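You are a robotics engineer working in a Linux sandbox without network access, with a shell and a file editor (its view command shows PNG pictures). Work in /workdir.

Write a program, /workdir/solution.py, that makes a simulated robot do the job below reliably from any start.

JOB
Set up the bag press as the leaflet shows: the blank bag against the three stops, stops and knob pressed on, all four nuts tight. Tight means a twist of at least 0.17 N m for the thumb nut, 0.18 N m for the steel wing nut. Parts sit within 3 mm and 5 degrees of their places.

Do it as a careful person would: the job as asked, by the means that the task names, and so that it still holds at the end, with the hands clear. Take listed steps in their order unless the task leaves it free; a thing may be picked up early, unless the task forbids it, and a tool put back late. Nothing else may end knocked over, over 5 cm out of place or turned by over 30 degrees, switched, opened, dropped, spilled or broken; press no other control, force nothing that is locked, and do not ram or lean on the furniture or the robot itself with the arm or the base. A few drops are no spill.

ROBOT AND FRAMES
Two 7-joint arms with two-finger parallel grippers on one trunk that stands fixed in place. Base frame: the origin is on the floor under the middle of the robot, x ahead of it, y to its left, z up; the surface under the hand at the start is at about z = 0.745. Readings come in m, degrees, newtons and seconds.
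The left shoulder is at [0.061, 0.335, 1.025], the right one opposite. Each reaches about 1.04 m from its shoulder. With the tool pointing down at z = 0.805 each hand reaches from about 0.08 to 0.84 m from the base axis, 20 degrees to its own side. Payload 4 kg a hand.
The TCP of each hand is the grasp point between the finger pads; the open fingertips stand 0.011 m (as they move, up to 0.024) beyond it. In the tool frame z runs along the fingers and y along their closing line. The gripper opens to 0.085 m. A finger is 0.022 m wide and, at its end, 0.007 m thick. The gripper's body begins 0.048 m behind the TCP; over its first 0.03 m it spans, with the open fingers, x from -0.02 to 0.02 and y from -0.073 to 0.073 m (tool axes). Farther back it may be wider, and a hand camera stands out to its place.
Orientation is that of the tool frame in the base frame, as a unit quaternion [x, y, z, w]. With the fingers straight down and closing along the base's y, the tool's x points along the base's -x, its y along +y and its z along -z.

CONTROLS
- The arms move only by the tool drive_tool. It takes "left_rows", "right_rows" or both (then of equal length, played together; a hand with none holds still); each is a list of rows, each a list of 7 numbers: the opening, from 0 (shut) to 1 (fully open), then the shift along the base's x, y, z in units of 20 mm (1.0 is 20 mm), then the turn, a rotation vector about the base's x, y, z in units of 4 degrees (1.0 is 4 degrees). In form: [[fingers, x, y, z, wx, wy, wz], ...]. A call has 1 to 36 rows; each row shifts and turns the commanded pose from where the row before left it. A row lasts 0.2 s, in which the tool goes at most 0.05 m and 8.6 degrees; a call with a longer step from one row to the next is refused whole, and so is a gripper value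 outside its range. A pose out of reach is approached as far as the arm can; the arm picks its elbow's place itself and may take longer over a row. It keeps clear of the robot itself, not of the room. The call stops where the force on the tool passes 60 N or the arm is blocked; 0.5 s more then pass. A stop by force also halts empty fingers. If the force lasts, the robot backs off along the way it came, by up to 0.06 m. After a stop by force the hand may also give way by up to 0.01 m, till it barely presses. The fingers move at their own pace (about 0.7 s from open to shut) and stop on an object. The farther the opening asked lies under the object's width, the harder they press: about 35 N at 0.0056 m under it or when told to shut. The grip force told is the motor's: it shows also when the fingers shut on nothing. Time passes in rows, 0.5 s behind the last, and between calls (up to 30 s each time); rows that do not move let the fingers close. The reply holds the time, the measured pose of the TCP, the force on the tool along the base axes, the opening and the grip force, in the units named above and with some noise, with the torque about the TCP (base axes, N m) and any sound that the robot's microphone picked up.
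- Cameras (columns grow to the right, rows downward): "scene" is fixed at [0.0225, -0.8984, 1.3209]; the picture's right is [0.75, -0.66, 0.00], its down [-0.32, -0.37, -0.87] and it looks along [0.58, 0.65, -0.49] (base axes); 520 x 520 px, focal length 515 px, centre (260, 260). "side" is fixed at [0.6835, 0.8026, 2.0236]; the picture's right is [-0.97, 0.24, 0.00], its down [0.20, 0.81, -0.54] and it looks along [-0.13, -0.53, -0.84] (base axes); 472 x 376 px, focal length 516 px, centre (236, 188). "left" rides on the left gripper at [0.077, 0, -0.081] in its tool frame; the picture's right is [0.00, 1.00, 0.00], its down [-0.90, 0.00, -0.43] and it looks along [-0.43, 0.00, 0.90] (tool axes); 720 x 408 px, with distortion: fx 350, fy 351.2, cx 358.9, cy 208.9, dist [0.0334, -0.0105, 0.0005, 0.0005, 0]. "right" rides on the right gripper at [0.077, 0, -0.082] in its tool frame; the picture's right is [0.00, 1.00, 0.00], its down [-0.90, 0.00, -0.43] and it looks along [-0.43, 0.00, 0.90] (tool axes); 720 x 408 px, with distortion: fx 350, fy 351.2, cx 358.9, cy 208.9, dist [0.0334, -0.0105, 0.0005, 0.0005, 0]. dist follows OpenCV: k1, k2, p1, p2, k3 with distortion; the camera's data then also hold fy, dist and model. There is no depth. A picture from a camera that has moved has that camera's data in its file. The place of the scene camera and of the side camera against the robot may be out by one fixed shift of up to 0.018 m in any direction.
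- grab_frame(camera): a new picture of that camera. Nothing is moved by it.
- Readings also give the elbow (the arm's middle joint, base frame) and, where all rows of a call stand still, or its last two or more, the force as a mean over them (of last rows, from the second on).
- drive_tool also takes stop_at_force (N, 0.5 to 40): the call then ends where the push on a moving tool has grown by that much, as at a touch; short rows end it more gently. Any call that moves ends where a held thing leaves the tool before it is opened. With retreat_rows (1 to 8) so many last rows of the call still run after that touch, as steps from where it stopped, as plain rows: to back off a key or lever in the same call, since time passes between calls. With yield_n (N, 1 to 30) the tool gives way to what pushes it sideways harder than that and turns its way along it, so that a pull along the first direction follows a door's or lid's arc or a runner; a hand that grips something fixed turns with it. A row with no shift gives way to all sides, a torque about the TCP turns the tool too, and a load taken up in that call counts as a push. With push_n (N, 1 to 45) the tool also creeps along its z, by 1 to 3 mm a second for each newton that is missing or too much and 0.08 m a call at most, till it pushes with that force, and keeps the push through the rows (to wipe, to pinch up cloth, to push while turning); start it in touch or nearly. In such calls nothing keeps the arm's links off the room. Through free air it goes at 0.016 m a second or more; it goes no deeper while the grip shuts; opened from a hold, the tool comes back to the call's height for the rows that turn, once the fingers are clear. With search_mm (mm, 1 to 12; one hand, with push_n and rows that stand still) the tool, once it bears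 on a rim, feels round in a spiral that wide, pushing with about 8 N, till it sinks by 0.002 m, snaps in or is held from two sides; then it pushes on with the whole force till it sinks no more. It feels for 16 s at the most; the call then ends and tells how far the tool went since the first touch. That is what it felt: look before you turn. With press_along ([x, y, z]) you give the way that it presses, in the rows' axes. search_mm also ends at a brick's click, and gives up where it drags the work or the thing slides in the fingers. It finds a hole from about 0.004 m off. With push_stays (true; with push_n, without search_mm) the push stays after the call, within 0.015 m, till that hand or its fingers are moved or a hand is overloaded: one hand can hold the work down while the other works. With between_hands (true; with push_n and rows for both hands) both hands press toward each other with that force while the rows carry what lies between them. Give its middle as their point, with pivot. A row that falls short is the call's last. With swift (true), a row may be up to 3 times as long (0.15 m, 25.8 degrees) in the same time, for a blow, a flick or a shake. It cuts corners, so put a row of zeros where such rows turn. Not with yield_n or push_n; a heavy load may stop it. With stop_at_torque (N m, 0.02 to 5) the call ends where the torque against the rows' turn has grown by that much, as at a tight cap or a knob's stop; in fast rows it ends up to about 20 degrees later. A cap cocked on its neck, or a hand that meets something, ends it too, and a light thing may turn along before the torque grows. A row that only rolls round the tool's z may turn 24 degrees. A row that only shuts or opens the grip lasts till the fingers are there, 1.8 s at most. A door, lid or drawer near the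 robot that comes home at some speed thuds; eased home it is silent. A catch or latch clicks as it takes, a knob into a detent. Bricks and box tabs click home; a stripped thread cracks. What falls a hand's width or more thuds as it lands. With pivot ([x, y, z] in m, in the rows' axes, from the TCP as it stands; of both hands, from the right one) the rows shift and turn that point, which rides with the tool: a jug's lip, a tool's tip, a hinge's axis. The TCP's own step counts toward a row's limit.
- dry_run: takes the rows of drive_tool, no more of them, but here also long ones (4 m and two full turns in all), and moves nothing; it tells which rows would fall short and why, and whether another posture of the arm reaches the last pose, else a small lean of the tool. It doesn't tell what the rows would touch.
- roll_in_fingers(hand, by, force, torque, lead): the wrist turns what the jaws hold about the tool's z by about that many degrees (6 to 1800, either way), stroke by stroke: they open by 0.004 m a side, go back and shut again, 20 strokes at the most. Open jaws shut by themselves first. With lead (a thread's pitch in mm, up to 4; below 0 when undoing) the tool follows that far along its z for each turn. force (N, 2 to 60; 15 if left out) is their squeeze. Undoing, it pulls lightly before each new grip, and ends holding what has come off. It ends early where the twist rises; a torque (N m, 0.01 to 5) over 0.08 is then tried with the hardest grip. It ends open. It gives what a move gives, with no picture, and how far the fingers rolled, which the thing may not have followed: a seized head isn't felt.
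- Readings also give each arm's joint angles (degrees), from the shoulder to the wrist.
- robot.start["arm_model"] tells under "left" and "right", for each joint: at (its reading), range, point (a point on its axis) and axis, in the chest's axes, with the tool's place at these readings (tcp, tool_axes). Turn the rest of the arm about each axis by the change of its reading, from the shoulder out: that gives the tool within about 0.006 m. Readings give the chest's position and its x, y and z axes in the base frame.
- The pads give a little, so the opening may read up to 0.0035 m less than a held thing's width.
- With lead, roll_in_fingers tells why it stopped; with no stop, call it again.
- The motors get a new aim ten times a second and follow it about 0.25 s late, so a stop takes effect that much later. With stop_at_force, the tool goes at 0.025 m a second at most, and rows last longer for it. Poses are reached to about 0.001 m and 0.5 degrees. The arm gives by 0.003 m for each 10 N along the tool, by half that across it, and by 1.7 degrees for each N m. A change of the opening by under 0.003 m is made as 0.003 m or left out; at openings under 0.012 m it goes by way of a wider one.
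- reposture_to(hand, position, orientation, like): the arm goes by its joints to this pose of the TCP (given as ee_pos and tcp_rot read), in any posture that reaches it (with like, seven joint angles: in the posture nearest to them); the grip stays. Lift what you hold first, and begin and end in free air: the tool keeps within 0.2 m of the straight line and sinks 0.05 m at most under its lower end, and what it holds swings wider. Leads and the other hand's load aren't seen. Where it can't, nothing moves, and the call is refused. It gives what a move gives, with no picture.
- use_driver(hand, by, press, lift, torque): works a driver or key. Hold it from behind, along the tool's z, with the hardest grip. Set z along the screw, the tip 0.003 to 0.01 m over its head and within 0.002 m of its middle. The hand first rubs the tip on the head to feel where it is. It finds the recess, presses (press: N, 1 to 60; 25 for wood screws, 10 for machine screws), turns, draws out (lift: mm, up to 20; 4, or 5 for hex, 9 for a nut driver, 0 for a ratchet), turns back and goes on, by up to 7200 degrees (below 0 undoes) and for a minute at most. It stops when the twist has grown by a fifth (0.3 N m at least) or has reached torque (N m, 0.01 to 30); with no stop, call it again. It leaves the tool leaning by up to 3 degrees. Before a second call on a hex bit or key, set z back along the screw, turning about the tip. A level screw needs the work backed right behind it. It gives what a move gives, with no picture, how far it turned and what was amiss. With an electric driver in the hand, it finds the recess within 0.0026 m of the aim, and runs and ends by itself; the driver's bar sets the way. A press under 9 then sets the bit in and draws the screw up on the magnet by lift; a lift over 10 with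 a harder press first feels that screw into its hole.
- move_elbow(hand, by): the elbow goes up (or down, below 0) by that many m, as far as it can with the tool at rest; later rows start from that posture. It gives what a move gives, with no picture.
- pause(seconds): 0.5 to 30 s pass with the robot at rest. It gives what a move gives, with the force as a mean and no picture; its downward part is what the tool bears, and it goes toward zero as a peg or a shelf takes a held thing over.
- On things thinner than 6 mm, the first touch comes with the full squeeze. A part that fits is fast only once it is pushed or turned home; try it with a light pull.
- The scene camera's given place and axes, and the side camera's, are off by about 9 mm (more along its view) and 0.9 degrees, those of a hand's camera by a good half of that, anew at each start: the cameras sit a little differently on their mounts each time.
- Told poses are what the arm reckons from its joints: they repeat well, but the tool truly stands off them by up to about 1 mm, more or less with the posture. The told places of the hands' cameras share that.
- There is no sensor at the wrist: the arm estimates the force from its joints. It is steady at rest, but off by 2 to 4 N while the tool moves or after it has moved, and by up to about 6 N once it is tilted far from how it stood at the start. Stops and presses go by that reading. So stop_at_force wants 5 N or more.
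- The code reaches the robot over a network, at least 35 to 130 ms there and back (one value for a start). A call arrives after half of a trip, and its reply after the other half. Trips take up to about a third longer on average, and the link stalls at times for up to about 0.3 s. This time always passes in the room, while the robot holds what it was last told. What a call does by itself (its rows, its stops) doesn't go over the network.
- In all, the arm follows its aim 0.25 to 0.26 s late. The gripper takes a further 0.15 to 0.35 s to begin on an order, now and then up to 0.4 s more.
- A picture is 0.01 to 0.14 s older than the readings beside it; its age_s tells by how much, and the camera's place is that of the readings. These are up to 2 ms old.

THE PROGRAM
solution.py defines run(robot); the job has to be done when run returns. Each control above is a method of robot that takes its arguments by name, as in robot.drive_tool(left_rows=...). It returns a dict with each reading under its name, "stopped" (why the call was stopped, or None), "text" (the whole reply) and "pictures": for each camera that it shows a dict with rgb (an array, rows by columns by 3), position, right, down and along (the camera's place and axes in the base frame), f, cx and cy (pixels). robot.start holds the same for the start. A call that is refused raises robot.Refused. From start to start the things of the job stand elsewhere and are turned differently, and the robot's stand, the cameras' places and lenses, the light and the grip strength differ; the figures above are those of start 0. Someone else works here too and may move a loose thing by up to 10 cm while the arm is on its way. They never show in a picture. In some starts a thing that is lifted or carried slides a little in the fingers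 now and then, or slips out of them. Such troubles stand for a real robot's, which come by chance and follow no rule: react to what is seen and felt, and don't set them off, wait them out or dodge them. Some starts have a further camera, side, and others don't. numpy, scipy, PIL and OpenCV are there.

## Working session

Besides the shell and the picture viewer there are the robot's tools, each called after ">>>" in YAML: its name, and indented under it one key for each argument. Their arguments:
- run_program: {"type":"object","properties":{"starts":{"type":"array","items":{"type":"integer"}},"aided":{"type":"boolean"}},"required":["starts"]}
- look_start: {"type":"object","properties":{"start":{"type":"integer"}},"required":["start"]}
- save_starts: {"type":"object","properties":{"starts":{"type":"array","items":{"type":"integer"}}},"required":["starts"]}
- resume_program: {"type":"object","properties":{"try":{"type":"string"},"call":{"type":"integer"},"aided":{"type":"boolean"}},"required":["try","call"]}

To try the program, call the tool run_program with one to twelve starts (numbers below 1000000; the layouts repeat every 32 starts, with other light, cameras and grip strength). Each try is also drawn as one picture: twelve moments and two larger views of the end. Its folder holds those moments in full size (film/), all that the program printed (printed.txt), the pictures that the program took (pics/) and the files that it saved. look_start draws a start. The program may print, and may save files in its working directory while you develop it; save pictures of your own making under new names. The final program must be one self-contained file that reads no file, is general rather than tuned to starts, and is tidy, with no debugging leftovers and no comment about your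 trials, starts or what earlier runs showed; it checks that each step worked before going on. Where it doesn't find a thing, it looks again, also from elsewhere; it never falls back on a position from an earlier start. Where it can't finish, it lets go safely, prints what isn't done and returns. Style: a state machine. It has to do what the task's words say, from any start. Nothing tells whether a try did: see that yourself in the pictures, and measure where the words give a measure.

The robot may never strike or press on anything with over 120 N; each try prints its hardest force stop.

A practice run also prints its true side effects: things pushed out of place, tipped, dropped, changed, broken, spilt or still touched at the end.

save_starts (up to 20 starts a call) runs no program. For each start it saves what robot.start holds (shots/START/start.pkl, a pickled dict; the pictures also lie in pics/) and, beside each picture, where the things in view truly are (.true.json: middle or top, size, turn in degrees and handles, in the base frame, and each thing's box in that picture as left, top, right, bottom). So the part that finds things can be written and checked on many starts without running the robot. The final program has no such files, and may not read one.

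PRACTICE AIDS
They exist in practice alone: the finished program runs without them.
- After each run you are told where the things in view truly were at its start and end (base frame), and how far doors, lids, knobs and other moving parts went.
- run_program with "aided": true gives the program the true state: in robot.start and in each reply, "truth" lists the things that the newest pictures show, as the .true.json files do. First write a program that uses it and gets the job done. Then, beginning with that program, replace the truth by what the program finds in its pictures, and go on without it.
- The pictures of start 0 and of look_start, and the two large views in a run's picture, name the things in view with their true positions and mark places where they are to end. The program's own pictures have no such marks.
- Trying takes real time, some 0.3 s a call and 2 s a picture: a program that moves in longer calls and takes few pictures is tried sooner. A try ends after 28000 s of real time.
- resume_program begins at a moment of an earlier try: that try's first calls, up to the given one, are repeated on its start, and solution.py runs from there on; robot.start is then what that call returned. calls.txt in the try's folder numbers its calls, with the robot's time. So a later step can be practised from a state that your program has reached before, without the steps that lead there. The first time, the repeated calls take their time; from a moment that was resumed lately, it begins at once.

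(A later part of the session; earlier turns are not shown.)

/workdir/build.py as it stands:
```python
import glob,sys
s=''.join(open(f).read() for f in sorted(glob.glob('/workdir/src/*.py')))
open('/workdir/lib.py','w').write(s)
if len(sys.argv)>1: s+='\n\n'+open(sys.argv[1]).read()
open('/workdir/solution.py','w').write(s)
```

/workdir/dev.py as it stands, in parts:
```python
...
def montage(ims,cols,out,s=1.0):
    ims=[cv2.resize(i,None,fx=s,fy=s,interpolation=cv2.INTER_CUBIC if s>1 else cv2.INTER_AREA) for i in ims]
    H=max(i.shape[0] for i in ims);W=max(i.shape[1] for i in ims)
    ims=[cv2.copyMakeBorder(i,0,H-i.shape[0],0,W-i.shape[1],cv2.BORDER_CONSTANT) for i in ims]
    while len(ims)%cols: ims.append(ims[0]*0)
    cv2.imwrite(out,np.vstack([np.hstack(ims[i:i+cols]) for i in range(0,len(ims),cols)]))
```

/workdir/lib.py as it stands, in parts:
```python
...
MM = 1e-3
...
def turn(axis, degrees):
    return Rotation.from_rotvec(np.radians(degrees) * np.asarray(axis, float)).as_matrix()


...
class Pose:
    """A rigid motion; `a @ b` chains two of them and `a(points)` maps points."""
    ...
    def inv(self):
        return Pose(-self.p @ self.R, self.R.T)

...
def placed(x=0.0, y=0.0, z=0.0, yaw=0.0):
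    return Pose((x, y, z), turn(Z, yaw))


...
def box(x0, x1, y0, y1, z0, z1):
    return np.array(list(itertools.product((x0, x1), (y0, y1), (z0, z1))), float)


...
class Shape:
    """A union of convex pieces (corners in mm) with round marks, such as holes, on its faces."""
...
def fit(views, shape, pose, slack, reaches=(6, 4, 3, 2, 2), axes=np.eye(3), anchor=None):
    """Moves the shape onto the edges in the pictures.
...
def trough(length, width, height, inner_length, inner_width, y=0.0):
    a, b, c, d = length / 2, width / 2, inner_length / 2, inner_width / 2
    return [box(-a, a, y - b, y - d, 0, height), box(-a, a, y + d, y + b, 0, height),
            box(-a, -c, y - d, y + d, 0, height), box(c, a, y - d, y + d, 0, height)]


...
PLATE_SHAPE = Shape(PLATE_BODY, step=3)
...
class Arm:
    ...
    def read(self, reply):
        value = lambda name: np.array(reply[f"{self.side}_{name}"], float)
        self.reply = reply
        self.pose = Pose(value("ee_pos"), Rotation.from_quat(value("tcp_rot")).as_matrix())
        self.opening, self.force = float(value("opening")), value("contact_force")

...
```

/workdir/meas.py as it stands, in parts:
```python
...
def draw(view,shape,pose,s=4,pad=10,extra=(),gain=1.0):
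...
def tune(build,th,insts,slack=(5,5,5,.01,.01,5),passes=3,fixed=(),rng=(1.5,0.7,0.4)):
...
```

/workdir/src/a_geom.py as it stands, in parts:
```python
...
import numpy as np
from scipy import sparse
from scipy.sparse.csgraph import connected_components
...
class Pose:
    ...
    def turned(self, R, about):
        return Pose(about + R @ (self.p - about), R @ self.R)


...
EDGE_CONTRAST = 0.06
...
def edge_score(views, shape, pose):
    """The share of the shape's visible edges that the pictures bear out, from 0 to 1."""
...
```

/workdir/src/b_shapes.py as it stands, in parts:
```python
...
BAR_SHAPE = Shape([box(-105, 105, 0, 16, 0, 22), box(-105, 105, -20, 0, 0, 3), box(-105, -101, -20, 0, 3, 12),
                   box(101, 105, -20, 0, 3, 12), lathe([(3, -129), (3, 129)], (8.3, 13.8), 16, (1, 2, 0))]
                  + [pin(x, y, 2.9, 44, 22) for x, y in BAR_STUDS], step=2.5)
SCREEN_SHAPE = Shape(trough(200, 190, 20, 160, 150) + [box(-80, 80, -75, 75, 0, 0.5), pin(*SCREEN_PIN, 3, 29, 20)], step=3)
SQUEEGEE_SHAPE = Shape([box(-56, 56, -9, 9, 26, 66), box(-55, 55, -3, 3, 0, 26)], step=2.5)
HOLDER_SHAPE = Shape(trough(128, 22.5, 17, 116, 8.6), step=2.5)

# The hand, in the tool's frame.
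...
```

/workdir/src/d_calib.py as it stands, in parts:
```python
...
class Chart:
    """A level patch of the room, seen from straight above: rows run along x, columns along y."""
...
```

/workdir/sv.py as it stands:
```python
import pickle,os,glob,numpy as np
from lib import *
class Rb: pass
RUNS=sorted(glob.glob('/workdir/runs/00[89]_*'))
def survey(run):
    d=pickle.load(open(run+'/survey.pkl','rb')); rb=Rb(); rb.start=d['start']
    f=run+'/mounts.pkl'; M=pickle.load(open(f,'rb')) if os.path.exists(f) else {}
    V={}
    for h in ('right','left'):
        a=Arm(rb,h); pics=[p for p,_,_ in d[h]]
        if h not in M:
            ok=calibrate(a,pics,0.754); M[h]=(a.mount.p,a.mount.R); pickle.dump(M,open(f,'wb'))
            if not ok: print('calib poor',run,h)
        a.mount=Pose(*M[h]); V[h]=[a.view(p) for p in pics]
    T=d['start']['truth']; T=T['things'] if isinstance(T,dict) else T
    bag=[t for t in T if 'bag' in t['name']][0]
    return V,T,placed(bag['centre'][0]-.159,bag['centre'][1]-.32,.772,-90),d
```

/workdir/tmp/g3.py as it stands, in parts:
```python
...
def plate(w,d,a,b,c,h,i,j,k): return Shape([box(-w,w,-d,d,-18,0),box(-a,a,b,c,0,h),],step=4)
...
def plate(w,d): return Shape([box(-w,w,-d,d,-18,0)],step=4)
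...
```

View /workdir/tmp/a.png

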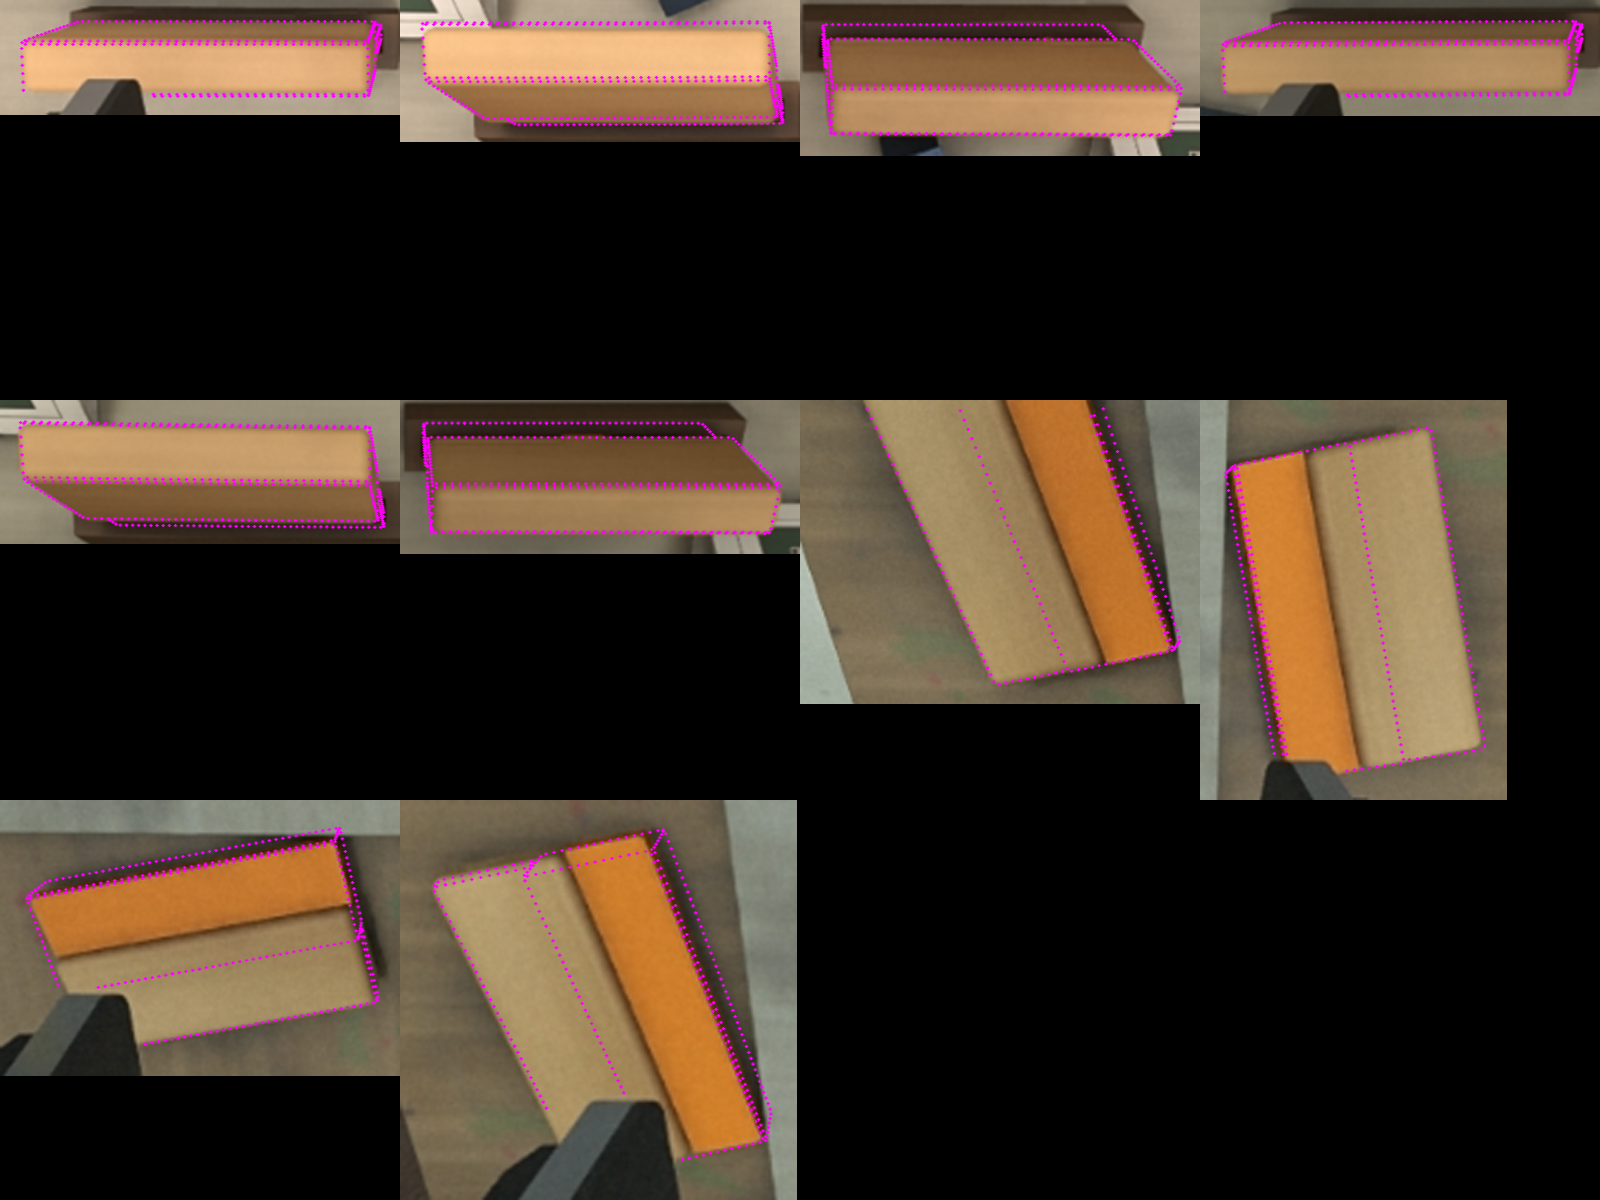

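```bash
cd /workdir && cat > tmp/t.py <<'E'
from sv import *
from meas import tune,draw,near,montage
S={r[-2:]:survey(r) for r in RUNS if r[-2:] in ('32','39','46','51','63','42')}
ims=[]
def rel(I,Ps):
    for (V,p),P in zip(I,Ps): q=P.inv@p; print('     rel',np.round(q.p/MM,1),round(q.yaw,2))
Ps=[fit(V['right']+V['left'],PLATE_SHAPE,P,(5,5,5,.01,.01,2)) for V,T,P,d in S.values()]
ALL=[V['right']+V['left'] for V,T,P,d in S.values()]
print('mat'); sh,I=tune(lambda a,b,t:Shape([box(-a,a,-b,b,-t,0)],step=8),dict(a=468.5,b=282.5,t=9),[(V,P@placed(.0015,.0985,-.018)) for V,P in zip(ALL,Ps)],(5,5,2,.01,.01,1),2,rng=(3,1)); rel(I,Ps)
def leaf(w,L,a,t):
    c,s=np.cos(np.radians(a)),np.sin(np.radians(a))
    return Shape([np.array([(x,u*c+k*s*t,u*s+(1-k)*c*t) for x in (-w,w) for u in (0,L) for k in (0,1)])],step=6)
print('leaflet'); sh,I=tune(leaf,dict(w=210,L=297,a=59,t=2),[(V,P@placed(.041,.184,-.018)) for V,P in zip(ALL,Ps)],(5,5,1,.01,.01,1),3,rng=(4,2,1)); rel(I,Ps)
ims+=[draw(v,sh,I[0][1],500) for v in (ALL[0][0],ALL[0][4],ALL[0][10])]
hold=lambda L,W,H,l,w:Shape(trough(L,W,H,l,w),step=2.5)
print('bag holder'); sh,I=tune(hold,dict(L=128,W=22,H=17,l=116,w=8.6),[(V[9:],P@placed(-.320,.156,-.018)) for V,P in zip(ALL,Ps)],(5,5,1,.01,.01,1),3,rng=(4,2,1)); rel(I,Ps)
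ims+=[draw(v,sh,I[0][1],500) for v in ALL[0][10:14]]
print('sq holder'); sh,I=tune(hold,dict(L=128,W=22,H=17,l=116,w=8.6),[(V[:8],P@placed(.310,.152,-.018)) for V,P in zip(ALL,Ps)],(5,5,1,.01,.01,1),3,rng=(4,2,1)); rel(I,Ps)
print('bag'); sh,I=tune(lambda a,b:Shape([box(-a,a,-b,b,0,1)],step=4),dict(a=145,b=57.5),[(V[9:],P@Pose((-.320,.159,.043),turn(X,93))) for V,P in zip(ALL,Ps)],(5,5,3,4,1,1),2,rng=(2,1)); rel(I,Ps)
print([round(p.tilt,1) for _,p in I],np.round(I[0][1].R,2))
ims+=[draw(v,sh,I[0][1],500) for v in ALL[0][10:15]]
montage(ims,3,'tmp/a.png')
E
./py tmp/t.py
```

```text
mat
{'a': 468.5, 'b': 282.5, 't': 5.0}
   16 [ 0.6936 -0.0296  0.7559] -89.93 0.0 0.611
   16 [0.6433 0.0196 0.755 ] -89.98 0.01 0.672
   16 [0.642  0.0202 0.756 ] -89.94 0.01 0.522
   16 [0.7419 0.0699 0.755 ] -89.94 0.01 0.651
   16 [0.5931 0.0187 0.7556] -90.05 0.0 0.583
   16 [ 0.5939 -0.0302  0.7537] -89.92 0.01 0.666
     rel [  1.2  96.7 -14. ] -0.02
     rel [ -0.2  97.  -15.2] 0.04
     rel [  0.6  97.  -13.7] 0.01
     rel [  0.3  97.5 -14.4] 0.07
     rel [  0.4  97.3 -14.3] -0.15
     rel [  0.1  97.4 -17. ] 0.08
leaflet
{'w': 210.0, 'L': 295.75, 'a': 60.0, 't': 0.42}
   16 [ 0.7802 -0.0695  0.7575] -89.79 0.01 0.778
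   16 [ 0.7294 -0.0203  0.7581] -90.3 0.01 0.66
   16 [ 0.7282 -0.0202  0.7564] -90.0 0.01 0.754
   16 [0.8281 0.0301 0.7569] -89.79 0.0 0.738
   16 [ 0.6783 -0.0214  0.7586] -89.95 0.0 0.72
   16 [ 0.6801 -0.069   0.7572] -90.0 0.0 0.801
     rel [ 41.2 183.3 -12.4] 0.13
     rel [ 39.6 183.  -12.1] -0.28
     rel [ 41.1 183.1 -13.3] -0.05
     rel [ 40.2 183.7 -12.4] 0.22
     rel [ 40.7 182.5 -11.3] -0.04
     rel [ 38.9 183.7 -13.5] -0.0
bag holder
{'L': 128.5, 'W': 21.25, 'H': 21.0, 'l': 116.75, 'w': 7.74}
   7 [0.7505 0.2867 0.7535] -89.68 0.01 0.476
   7 [0.7025 0.3338 0.753 ] -89.95 0.0 0.425
   7 [0.7004 0.3358 0.7534] -90.16 0.0 0.446
   7 [0.8022 0.3837 0.7496] -89.74 0.0 0.392
   7 [0.6531 0.3442 0.7518] -90.06 0.0 0.439
   7 [0.6556 0.2964 0.7467] -89.95 0.0 0.457
     rel [-315.   154.   -16.4] 0.24
     rel [-314.5  156.   -17.3] 0.07
     rel [-314.9  155.6  -16.3] -0.21
     rel [-313.5  157.7  -19.8] 0.27
     rel [-324.9  157.9  -18.1] -0.16
     rel [-326.5  159.1  -24. ] 0.05
sq holder
{'L': 128.25, 'W': 22.0, 'H': 17.0, 'l': 115.5, 'w': 8.35}
   8 [ 0.7481 -0.3401  0.7538] -89.99 0.01 0.873
   8 [ 0.6986 -0.2905  0.7518] -89.86 0.0 0.423
   8 [ 0.6964 -0.2914  0.7548] -89.71 0.0 0.465
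   8 [ 0.7978 -0.2403  0.751 ] -90.03 0.0 0.436
   8 [ 0.6464 -0.2909  0.756 ] -89.96 0.0 0.666
   8 [ 0.6481 -0.3394  0.7533] -89.85 0.0 0.843
     rel [311.7 150.8 -16.1] -0.08
     rel [309.8 152.3 -18.5] 0.16
     rel [312.3 151.1 -14.9] 0.24
     rel [310.5 153.5 -18.4] -0.02
     rel [310.2 150.1 -13.9] -0.05
     rel [309.2 151.6 -17.4] 0.15
bag
{'a': 145.25, 'b': 57.75}
   7 [0.7537 0.2922 0.8149] -89.53 93.19 0.584
   7 [0.7034 0.3407 0.8161] -90.11 93.19 0.639
   7 [0.7029 0.3422 0.8155] -89.91 92.94 0.536
   7 [0.802  0.3916 0.8149] -90.04 92.97 0.585
   7 [0.6524 0.3402 0.8169] -89.97 93.23 0.571
   7 [0.6552 0.2901 0.8138] -89.95 93.08 0.62
     rel [-320.5  157.3   45.1] 0.39
     rel [-321.4  156.9   45.8] -0.09
     rel [-321.4  158.1   45.8] 0.04
     rel [-321.3  157.5   45.5] -0.03
     rel [-320.9  157.2   47. ] -0.07
     rel [-320.2  158.7   43.1] 0.05
[93.2, 93.2, 92.9, 93.0, 93.2, 93.1] [[ 0.01 -0.06 -1.  ]
 [-1.   -0.   -0.01]
 [-0.    1.   -0.06]]
```

View /workdir/tmp/a.png

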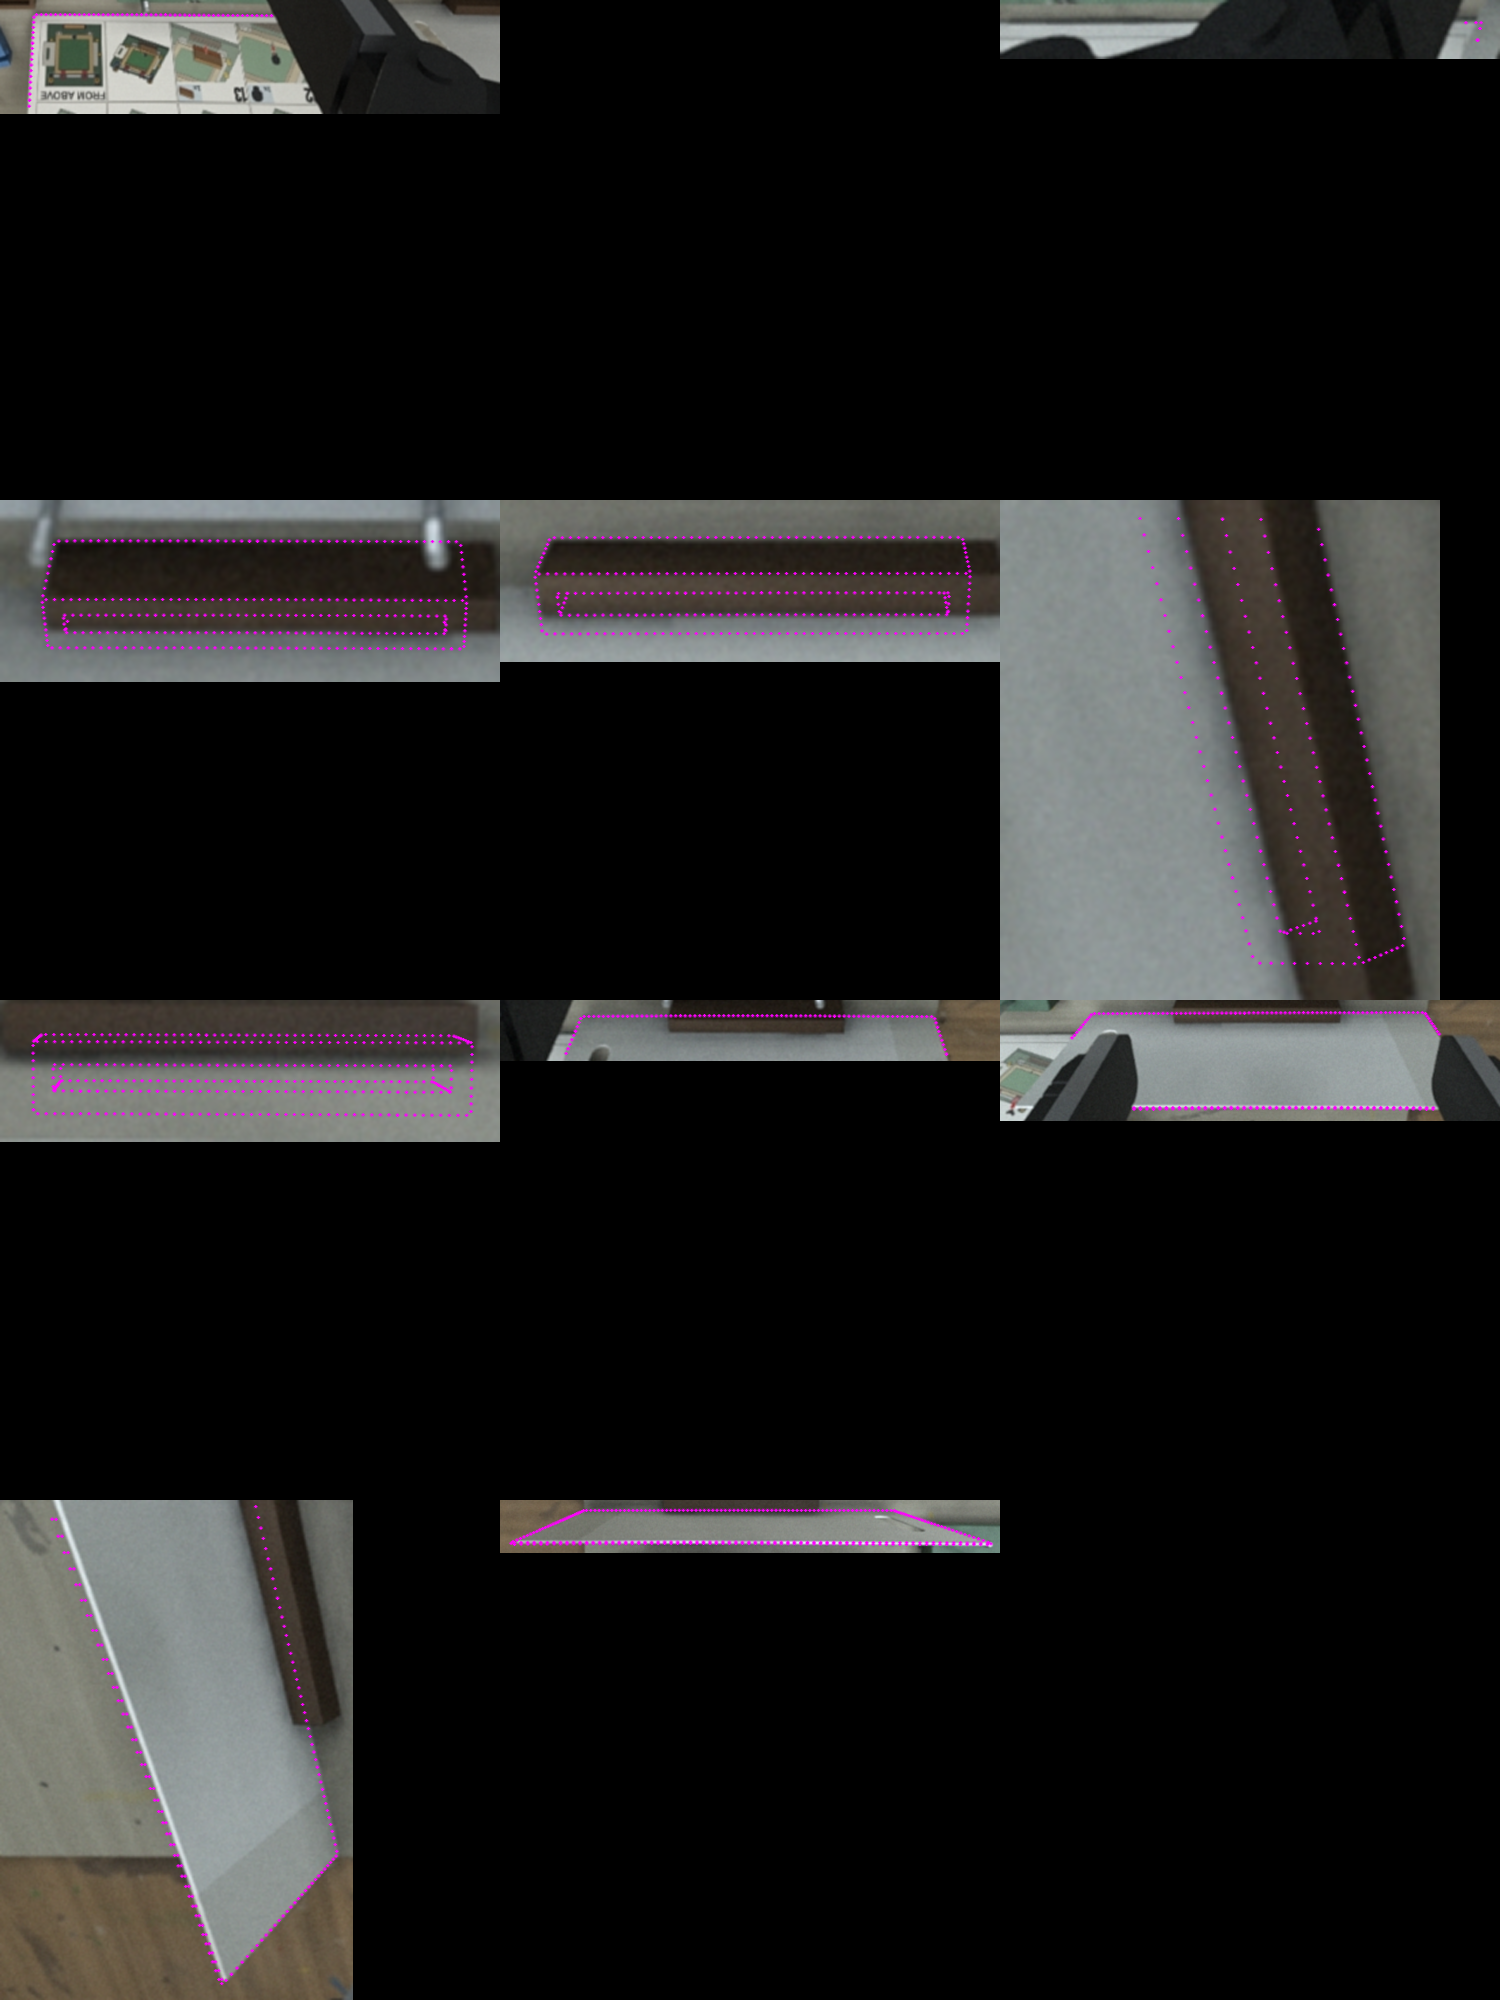

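```bash
cd /workdir
python3 - <<'E'
s=open('/workdir/src/b_shapes.py').read()
s=s.replace('''SQUEEGEE_SHAPE = Shape([box(-56, 56, -9, 9, 26, 66), box(-55, 55, -3, 3, 0, 26)], step=2.5)
HOLDER_SHAPE = Shape(trough(128, 22.5, 17, 116, 8.6), step=2.5)
''','''SQUEEGEE_SHAPE = Shape([box(-55, 55, -8.6, 8.6, 26, 65.6), box(-56, 56, -3, 3, 0, 26)], step=2.5)
BAG_SHAPE = Shape([box(-145, 110, -57.5, 57.5, 0, 1), box(123, 145, -57.5, 57.5, 0, 1),
                   box(110, 123, -57.5, -27, 0, 1), box(110, 123, 27, 57.5, 0, 1)], step=3)
HOLDER_SHAPE = Shape(trough(128, 22, 17, 116, 8.4), step=2.5)
BAG_STAND_SHAPE = Shape([box(-70, 70, -10.6, 10.6, 0, 21)], step=2.5)
MAT_THICKNESS = 9 * MM
MAT_SHAPE = Shape([box(-468.5, 468.5, -282.5, 282.5, -9, 0)], step=8)
LEAFLET_SHAPE = Shape([np.array([(x, y + dy, z) for x in (-210, 210) for y, z in ((0, 3), (148, 259)) for dy in (0, 1)])], step=6)
EASEL_SHAPE = Shape([np.array([(x, y, z) for x in (-210, 210) for y, z in ((-2, 0), (148, 260), (200, 260), (200, 0))])], step=6)
''')
open('/workdir/src/b_shapes.py','w').write(s)
E
cat > src/e_find.py <<'E'


# ---------------------------------------------------------------- finding large things by their outlines

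def edge_field(views, chart):
    """Edge strength over the chart, with twice the edge's direction as its phase, averaged over the views."""
    total, count = np.zeros(chart.shape, np.complex64), np.zeros(chart.shape, np.float32)
    fine = Chart(chart.low, chart.low + np.array(chart.shape) * chart.cell, chart.z, chart.cell / 2)
    for view in views:
        image, covered = fine.draw(view)
        image = np.log(cv2.GaussianBlur(image.astype(np.float32), (0, 0), 0.8) + 20)
        slope = cv2.Sobel(image, -1, 0, 1, scale=0.25) + 1j * cv2.Sobel(image, -1, 1, 0, scale=0.25)
        square = -(slope ** 2).mean(2)
        covered = cv2.erode(covered.astype(np.float32), np.ones((5, 5)))
        field = square / (np.abs(square) + EDGE_CONTRAST ** 2) * covered
        parts = [cv2.GaussianBlur(a, (0, 0), 1)[::2, ::2][:chart.shape[0], :chart.shape[1]] for a in (field.real, field.imag, covered)]
        total += parts[0] + 1j * parts[1]
        count += parts[2]
    return total / (count + 0.3)


def outline_candidates(views, shape, resting, height, chart, yaws, count):
    """Poses at which the shape's edges at this height over its resting place coincide with edges in the pictures."""
    chart = Chart(chart.low, chart.low + np.array(chart.shape) * chart.cell, chart.z + height, chart.cell)
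    size = [fft.next_fast_len(n + int(shape.radius / chart.cell)) for n in chart.shape]
    spectrum = fft.fft2(edge_field(views, chart), size)
    points, tangents = resting(shape.points), shape.tangents @ resting.R.T
    rim = (np.abs(points[:, 2] - height) < 2.5 * MM) & (np.abs(tangents[:, 2]) < 0.2) & ~shape.smooth
    points, tangents = (a[rim, 0] + 1j * a[rim, 1] for a in (points, tangents))
    best, best_yaw = np.zeros(chart.shape, np.float32), np.zeros(chart.shape)
    for yaw in yaws:
        spin = np.exp(1j * np.radians(yaw))
        cells = points * spin / chart.cell
        template = np.zeros(size, np.complex64)
        np.add.at(template, (np.round(cells.real).astype(int), np.round(cells.imag).astype(int)), (tangents * spin) ** 2)
        match = fft.ifft2(spectrum * fft.fft2(template).conj())[:chart.shape[0], :chart.shape[1]].real
        best_yaw[match > best] = yaw
        best = np.maximum(best, match)
    return [placed(*chart.points((column, row))[:2], chart.z - height, best_yaw[row, column]) @ resting
            for row, column in peaks(best, 7, 0)[:count]]


def peaks(image, apart, least):
    """(row, column) of the local maxima, the highest first."""
    found = np.argwhere((image == cv2.dilate(image, np.ones((2 * apart + 1,) * 2, np.uint8))) & (image > least))
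    return found[np.argsort(-image[tuple(found.T)])]
E
sed -i 's/^from scipy import sparse/from scipy import fft, sparse/' src/a_geom.py; python3 build.py
cat > tmp/t.py <<'E'
from sv import *
import time
def best(V,shape,C,slack=(8,8,2,.01,.01,3),flips=(0,)):
    out=[]
    for i,c in enumerate(C):
        for f in flips:
            cc=c.turned(turn(Z,f),c(shape.centre))
            p=fit(V,shape,cc,slack,(8,5,3,2,2)); out.append((round(edge_score(V,shape,p),2),i,p))
    out.sort(key=lambda t:-t[0]); return out
def show(name,out,P):
    q=P.inv@out[0][2]; print('  ',name,out[0][:2],np.round(q.p/MM),round(q.yaw,1),[o[0] for o in out[1:4]],end='')
for run in RUNS:
    V,T,P,d=survey(run); t=time.time(); print(run[-2:])
    O=[V['right'][0],V['left'][0]]
    ch=Chart((.2,-.75),(1.0,.75),.754,.003)
    C=outline_candidates(O,PLATE_SHAPE,placed(z=.018),.018,ch,np.arange(-130,-49,2),5); show('plate',best(O,PLATE_SHAPE,C),P)
    A=V['right']+V['left']
    C=outline_candidates(A,MAT_SHAPE,placed(),0,Chart((.2,-.75),(1.1,.75),.754,.004),np.arange(-100,-79,.5),3); show('mat',best(A,MAT_SHAPE,C),P)
    C=outline_candidates(A,LEAFLET_SHAPE,placed(),.003,ch,np.arange(-110,-69,1),12); show('leaf',best(A,LEAFLET_SHAPE,C),P); print()
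    L=V['left']; ch=Chart((.2,0),(1.0,.75),.754,.003)
    C=outline_candidates(L,SCREEN_SHAPE,placed(),.020,ch,np.arange(0,180,2),3); show('screen',best(L,SCREEN_SHAPE,C,flips=(0,90,180,270)),P)
    C=outline_candidates(L,BAR_SHAPE,placed(),.022,ch,np.arange(0,180,2),10); show('bar',best(L,BAR_SHAPE,C,flips=(0,180)),P)
    C=outline_candidates(L,BAG_SHAPE,Pose((0,0,.0615),turn(X,93)),.119,ch,np.arange(-110,-69,1.5),5); show('bag',best(L,BAG_SHAPE,C,(12,8,2,3,1,2),flips=(0,180)),P)
    print(round(time.time()-t,1),[(t['name'][-3:],t['yaw']+90) for t in T if t['name'][-3:] in ('bar','een')])
E
./py tmp/t.py
```

```text
34
   plate (np.float64(0.76), 0) [-0.  2. -2.] 0.0 [np.float64(0.44), np.float64(0.42), np.float64(0.37)]   mat (np.float64(0.6), 0) [  0.  99. -16.] 0.1 [np.float64(0.47), np.float64(0.4)]   leaf (np.float64(0.78), 11) [-257.  379.  -18.] -0.2 [np.float64(0.67), np.float64(0.54), np.float64(0.47)]
   screen (np.float64(0.58), 0) [-328.  -74.  -19.] -35.4 [np.float64(0.57), np.float64(0.25), np.float64(0.25)]   bar (np.float64(0.43), 6) [-313.  110.  -17.] -179.9 [np.float64(0.38), np.float64(0.36), np.float64(0.31)]   bag (np.float64(0.59), 0) [-320.  158.   45.] -0.1 [np.float64(0.42), np.float64(0.27), np.float64(0.25)]8.1 [('bar', 0.0), ('een', -35.0)]
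36
   plate (np.float64(0.72), 0) [-0.  1. -1.] -0.0 [np.float64(0.53), np.float64(0.41), np.float64(0.4)]   mat (np.float64(0.62), 0) [  0.  99. -18.] 0.1 [np.float64(0.41), np.float64(0.39)]   leaf (np.float64(0.75), 0) [ 39. 184. -17.] 0.3 [np.float64(0.75), np.float64(0.67), np.float64(0.59)]
   screen (np.float64(0.65), 0) [-347.  -82.  -19.] -9.5 [np.float64(0.64), np.float64(0.38), np.float64(0.31)]   bar (np.float64(0.42), 5) [-333.  255.  -18.] 168.1 [np.float64(0.41), np.float64(0.37), np.float64(0.32)]   bag (np.float64(0.59), 0) [-319.  158.   45.] -0.0 [np.float64(0.31), np.float64(0.31), np.float64(0.3)]8.0 [('bar', 168.0), ('een', -9.0)]
32
   plate (np.float64(0.71), 0) [-2.  3. -3.] 0.2 [np.float64(0.46), np.float64(0.45), np.float64(0.36)]   mat (np.float64(0.57), 0) [ -0.  99. -17.] 0.1 [np.float64(0.45), np.float64(0.37)]   leaf (np.float64(0.74), 2) [ 39. 185. -17.] 0.2 [np.float64(0.41), np.float64(0.36), np.float64(0.36)]
   screen (np.float64(0.65), 0) [-402.  -72.  -20.] -172.1 [np.float64(0.64), np.float64(0.43), np.float64(0.43)]   bar (np.float64(0.51), 9) [-310.   95.  -20.] 0.3 [np.float64(0.44), np.float64(0.36), np.float64(0.31)]   bag (np.float64(0.54), 0) [-322.  158.   44.] 0.6 [np.float64(0.4), np.float64(0.39), np.float64(0.38)]9.3 [('bar', 0.0), ('een', 188.0)]
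39
   plate (np.float64(0.8), 0) [ 1.  2. -2.] -0.0 [np.float64(0.52), np.float64(0.47), np.float64(0.39)]   mat (np.float64(0.64), 0) [  0.  99. -17.] 0.0 [np.float64(0.5), np.float64(0.39)]   leaf (np.float64(0.75), 10) [-256.  379.  -18.] 0.0 [np.float64(0.71), np.float64(0.7), np.float64(0.63)]
   screen (np.float64(0.54), 0) [-332.  -79.  -18.] -8.3 [np.float64(0.53), np.float64(0.28), np.float64(0.28)]   bar (np.float64(0.43), 0) [-313.  110.  -17.] 180.0 [np.float64(0.32), np.float64(0.31), np.float64(0.31)]   bag (np.float64(0.61), 0) [-321.  158.   44.] -0.1 [np.float64(0.46), np.float64(0.46), np.float64(0.41)]9.1 [('bar', 0.0), ('een', -8.0)]
42
   plate (np.float64(0.65), 0) [ 0.  1. -4.] -0.1 [np.float64(0.41), np.float64(0.4), np.float64(0.38)]   mat (np.float64(0.52), 0) [ -0.  97. -16.] 0.0 [np.float64(0.41), np.float64(0.4)]   leaf (np.float64(0.72), 2) [ 40. 183. -18.] 0.0 [np.float64(0.39), np.float64(0.36), np.float64(0.35)]
   screen (np.float64(0.64), 0) [-358.  -85.  -20.] 79.9 [np.float64(0.63), np.float64(0.42), np.float64(0.42)]   bar (np.float64(0.48), 0) [-187.   -4.  -19.] 94.1 [np.float64(0.3), np.float64(0.3), np.float64(0.29)]   bag (np.float64(0.49), 1) [-321.  158.   44.] 0.1 [np.float64(0.4), np.float64(0.39), np.float64(0.35)]8.9 [('bar', -86.0), ('een', 80.0)]
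46
   plate (np.float64(0.7), 0) [ 0.  0. -3.] -0.1 [np.float64(0.45), np.float64(0.44), np.float64(0.42)]   mat (np.float64(0.61), 0) [  0.  97. -17.] 0.0 [np.float64(0.46), np.float64(0.33)]   leaf (np.float64(0.7), 3) [ 40. 183. -17.] 0.3 [np.float64(0.37), np.float64(0.33), np.float64(0.32)]
   screen (np.float64(0.64), 0) [-329.  -76.  -20.] 91.1 [np.float64(0.63), np.float64(0.31), np.float64(0.31)]   bar (np.float64(0.46), 1) [-313.  108.  -19.] 179.7 [np.float64(0.39), np.float64(0.39), np.float64(0.33)]   bag (np.float64(0.55), 1) [ -90. -237.   44.] 0.1 [np.float64(0.53), np.float64(0.53), np.float64(0.52)]8.6 [('bar', 0.0), ('een', 91.0)]
47
   plate (np.float64(0.73), 0) [-2.  2. -2.] 0.0 [np.float64(0.44), np.float64(0.44), np.float64(0.34)]   mat (np.float64(0.61), 0) [ -1. 100. -19.] 0.0 [np.float64(0.4), np.float64(0.36)]   leaf (np.float64(0.71), 0) [ 40. 186. -17.] -0.1 [np.float64(0.44), np.float64(0.41), np.float64(0.38)]
   screen (np.float64(0.73), 0) [-312.  -49.  -20.] 0.0 [np.float64(0.71), np.float64(0.38), np.float64(0.38)]   bar (np.float64(0.36), 7) [-415.  -59.  -13.] 90.0 [np.float64(0.34), np.float64(0.33), np.float64(0.31)]   bag (np.float64(0.53), 2) [-321.  161.   42.] 0.3 [np.float64(0.52), np.float64(0.49), np.float64(0.44)]8.9 [('bar', 186.0), ('een', 0.0)]
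51
   plate (np.float64(0.68), 0) [ 2.  1. -2.] -0.1 [np.float64(0.48), np.float64(0.4), np.float64(0.4)]   mat (np.float64(0.56), 0) [  1.  98. -17.] -0.1 [np.float64(0.43), np.float64(0.35)]   leaf (np.float64(0.71), 10) [-347.  378.  -17.] 0.1 [np.float64(0.7), np.float64(0.37), np.float64(0.32)]
   screen (np.float64(0.51), 0) [-311.  -50.  -18.] -0.1 [np.float64(0.49), np.float64(0.32), np.float64(0.32)]   bar (np.float64(0.49), 9) [-310.   93.  -17.] -0.4 [np.float64(0.38), np.float64(0.3), np.float64(0.27)]   bag (np.float64(0.55), 0) [-318.  157.   45.] 0.0 [np.float64(0.48), np.float64(0.46), np.float64(0.45)]9.4 [('bar', 0.0), ('een', 0.0)]
53
   plate (np.float64(0.62), 0) [-1.  2. -1.] 0.0 [np.float64(0.43), np.float64(0.43), np.float64(0.37)]   mat (np.float64(0.5), 0) [  1.  99. -17.] 0.1 [np.float64(0.39), np.float64(0.31)]   leaf (np.float64(0.81), 0) [ 40. 185. -17.] 0.1 [np.float64(0.61), np.float64(0.42), np.float64(0.32)]
   screen (np.float64(0.58), 0) [-344.  -81.  -19.] -17.3 [np.float64(0.57), np.float64(0.4), np.float64(0.4)]   bar (np.float64(0.53), 2) [-410.   76.  -18.] -179.8 [np.float64(0.32), np.float64(0.3), np.float64(0.27)]   bag (np.float64(0.55), 0) [-321.  159.   44.] -0.1 [np.float64(0.39), np.float64(0.3), np.float64(0.22)]9.7 [('bar', 180.0), ('een', -17.0)]
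55
   plate (np.float64(0.8), 0) [-1.  2. -2.] 0.1 [np.float64(0.42), np.float64(0.36), np.float64(0.35)]   mat (np.float64(0.55), 0) [  0.  99. -16.] -0.0 [np.float64(0.43), np.float64(0.29)]   leaf (np.float64(0.69), 2) [ 40. 185. -17.] -0.5 [np.float64(0.43), np.float64(0.39), np.float64(0.38)]
   screen (np.float64(0.56), 0) [-313.  -49.  -19.] 0.1 [np.float64(0.55), np.float64(0.32), np.float64(0.32)]   bar (np.float64(0.39), 3) [-313.  110.  -17.] 180.0 [np.float64(0.31), np.float64(0.31), np.float64(0.31)]   bag (np.float64(0.51), 1) [-321.  159.   44.] 0.1 [np.float64(0.4), np.float64(0.37), np.float64(0.36)]10.0 [('bar', 0.0), ('een', 0.0)]
57
   plate (np.float64(0.55), 0) [-0. -5. -3.] 0.1 [np.float64(0.46), np.float64(0.44), np.float64(0.33)]   mat (np.float64(0.62), 0) [  1.  98. -19.] 0.1 [np.float64(0.44), np.float64(0.37)]   leaf (np.float64(0.73), 2) [ 40. 183. -17.] 0.5 [np.float64(0.37), np.float64(0.37), np.float64(0.35)]
   screen (np.float64(0.6), 0) [-322.  -75.  -21.] 82.6 [np.float64(0.59), np.float64(0.34), np.float64(0.34)]   bar (np.float64(0.41), 0) [-362.  107.  -20.] 172.0 [np.float64(0.3), np.float64(0.3), np.float64(0.29)]   bag (np.float64(0.51), 0) [-320.  158.   42.] 0.4 [np.float64(0.43), np.float64(0.39), np.float64(0.37)]10.1 [('bar', -8.0), ('een', 83.0)]
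59
   plate (np.float64(0.63), 0) [-0.  1. -2.] 0.1 [np.float64(0.51), np.float64(0.4), np.float64(0.38)]   mat (np.float64(0.61), 0) [  1. 100. -17.] 0.1 [np.float64(0.4), np.float64(0.29)]   leaf (np.float64(0.78), 6) [-381.  469.  -18.] 0.0 [np.float64(0.75), np.float64(0.64), np.float64(0.6)]
   screen (np.float64(0.71), 0) [-311.  -50.  -20.] -0.0 [np.float64(0.69), np.float64(0.38), np.float64(0.38)]   bar (np.float64(0.65), 6) [-311.   95.  -20.] 0.1 [np.float64(0.49), np.float64(0.34), np.float64(0.34)]   bag (np.float64(0.51), 0) [-319.  159.   43.] 0.4 [np.float64(0.51), np.float64(0.43), np.float64(0.28)]11.2 [('bar', 0.0), ('een', 0.0)]
62
   plate (np.float64(0.67), 0) [-1.  1. -2.] 0.1 [np.float64(0.48), np.float64(0.38), np.float64(0.34)]   mat (np.float64(0.62), 0) [  0.  97. -15.] 0.0 [np.float64(0.42), np.float64(0.23)]   leaf (np.float64(0.59), 5) [-267.  379.  -18.] -0.2 [np.float64(0.57), np.float64(0.57), np.float64(0.51)]
   screen (np.float64(0.59), 0) [-298.  -71.  -20.] -61.4 [np.float64(0.58), np.float64(0.36), np.float64(0.35)]   bar (np.float64(0.62), 6) [-312.   95.  -19.] 0.0 [np.float64(0.47), np.float64(0.31), np.float64(0.28)]   bag (np.float64(0.52), 0) [-320.  159.   44.] -0.0 [np.float64(0.42), np.float64(0.4), np.float64(0.37)]10.8 [('bar', 0.0), ('een', -61.0)]
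63
   plate (np.float64(0.67), 0) [-0.  1. -1.] 0.1 [np.float64(0.48), np.float64(0.42), np.float64(0.37)]   mat (np.float64(0.66), 0) [  0.  99. -18.] 0.0 [np.float64(0.44), np.float64(0.37)]   leaf (np.float64(0.74), 0) [ 40. 184. -16.] 0.2 [np.float64(0.69), np.float64(0.43), np.float64(0.42)]
   screen (np.float64(0.75), 0) [-352.  -62.  -20.] 88.8 [np.float64(0.74), np.float64(0.41), np.float64(0.41)]   bar (np.float64(0.68), 9) [-304.  103.  -20.] 4.4 [np.float64(0.48), np.float64(0.4), np.float64(0.32)]   bag (np.float64(0.54), 0) [-319.  160.   42.] 0.3 [np.float64(0.54), np.float64(0.5), np.float64(0.5)]11.4 [('bar', 4.0), ('een', 89.0)]
```

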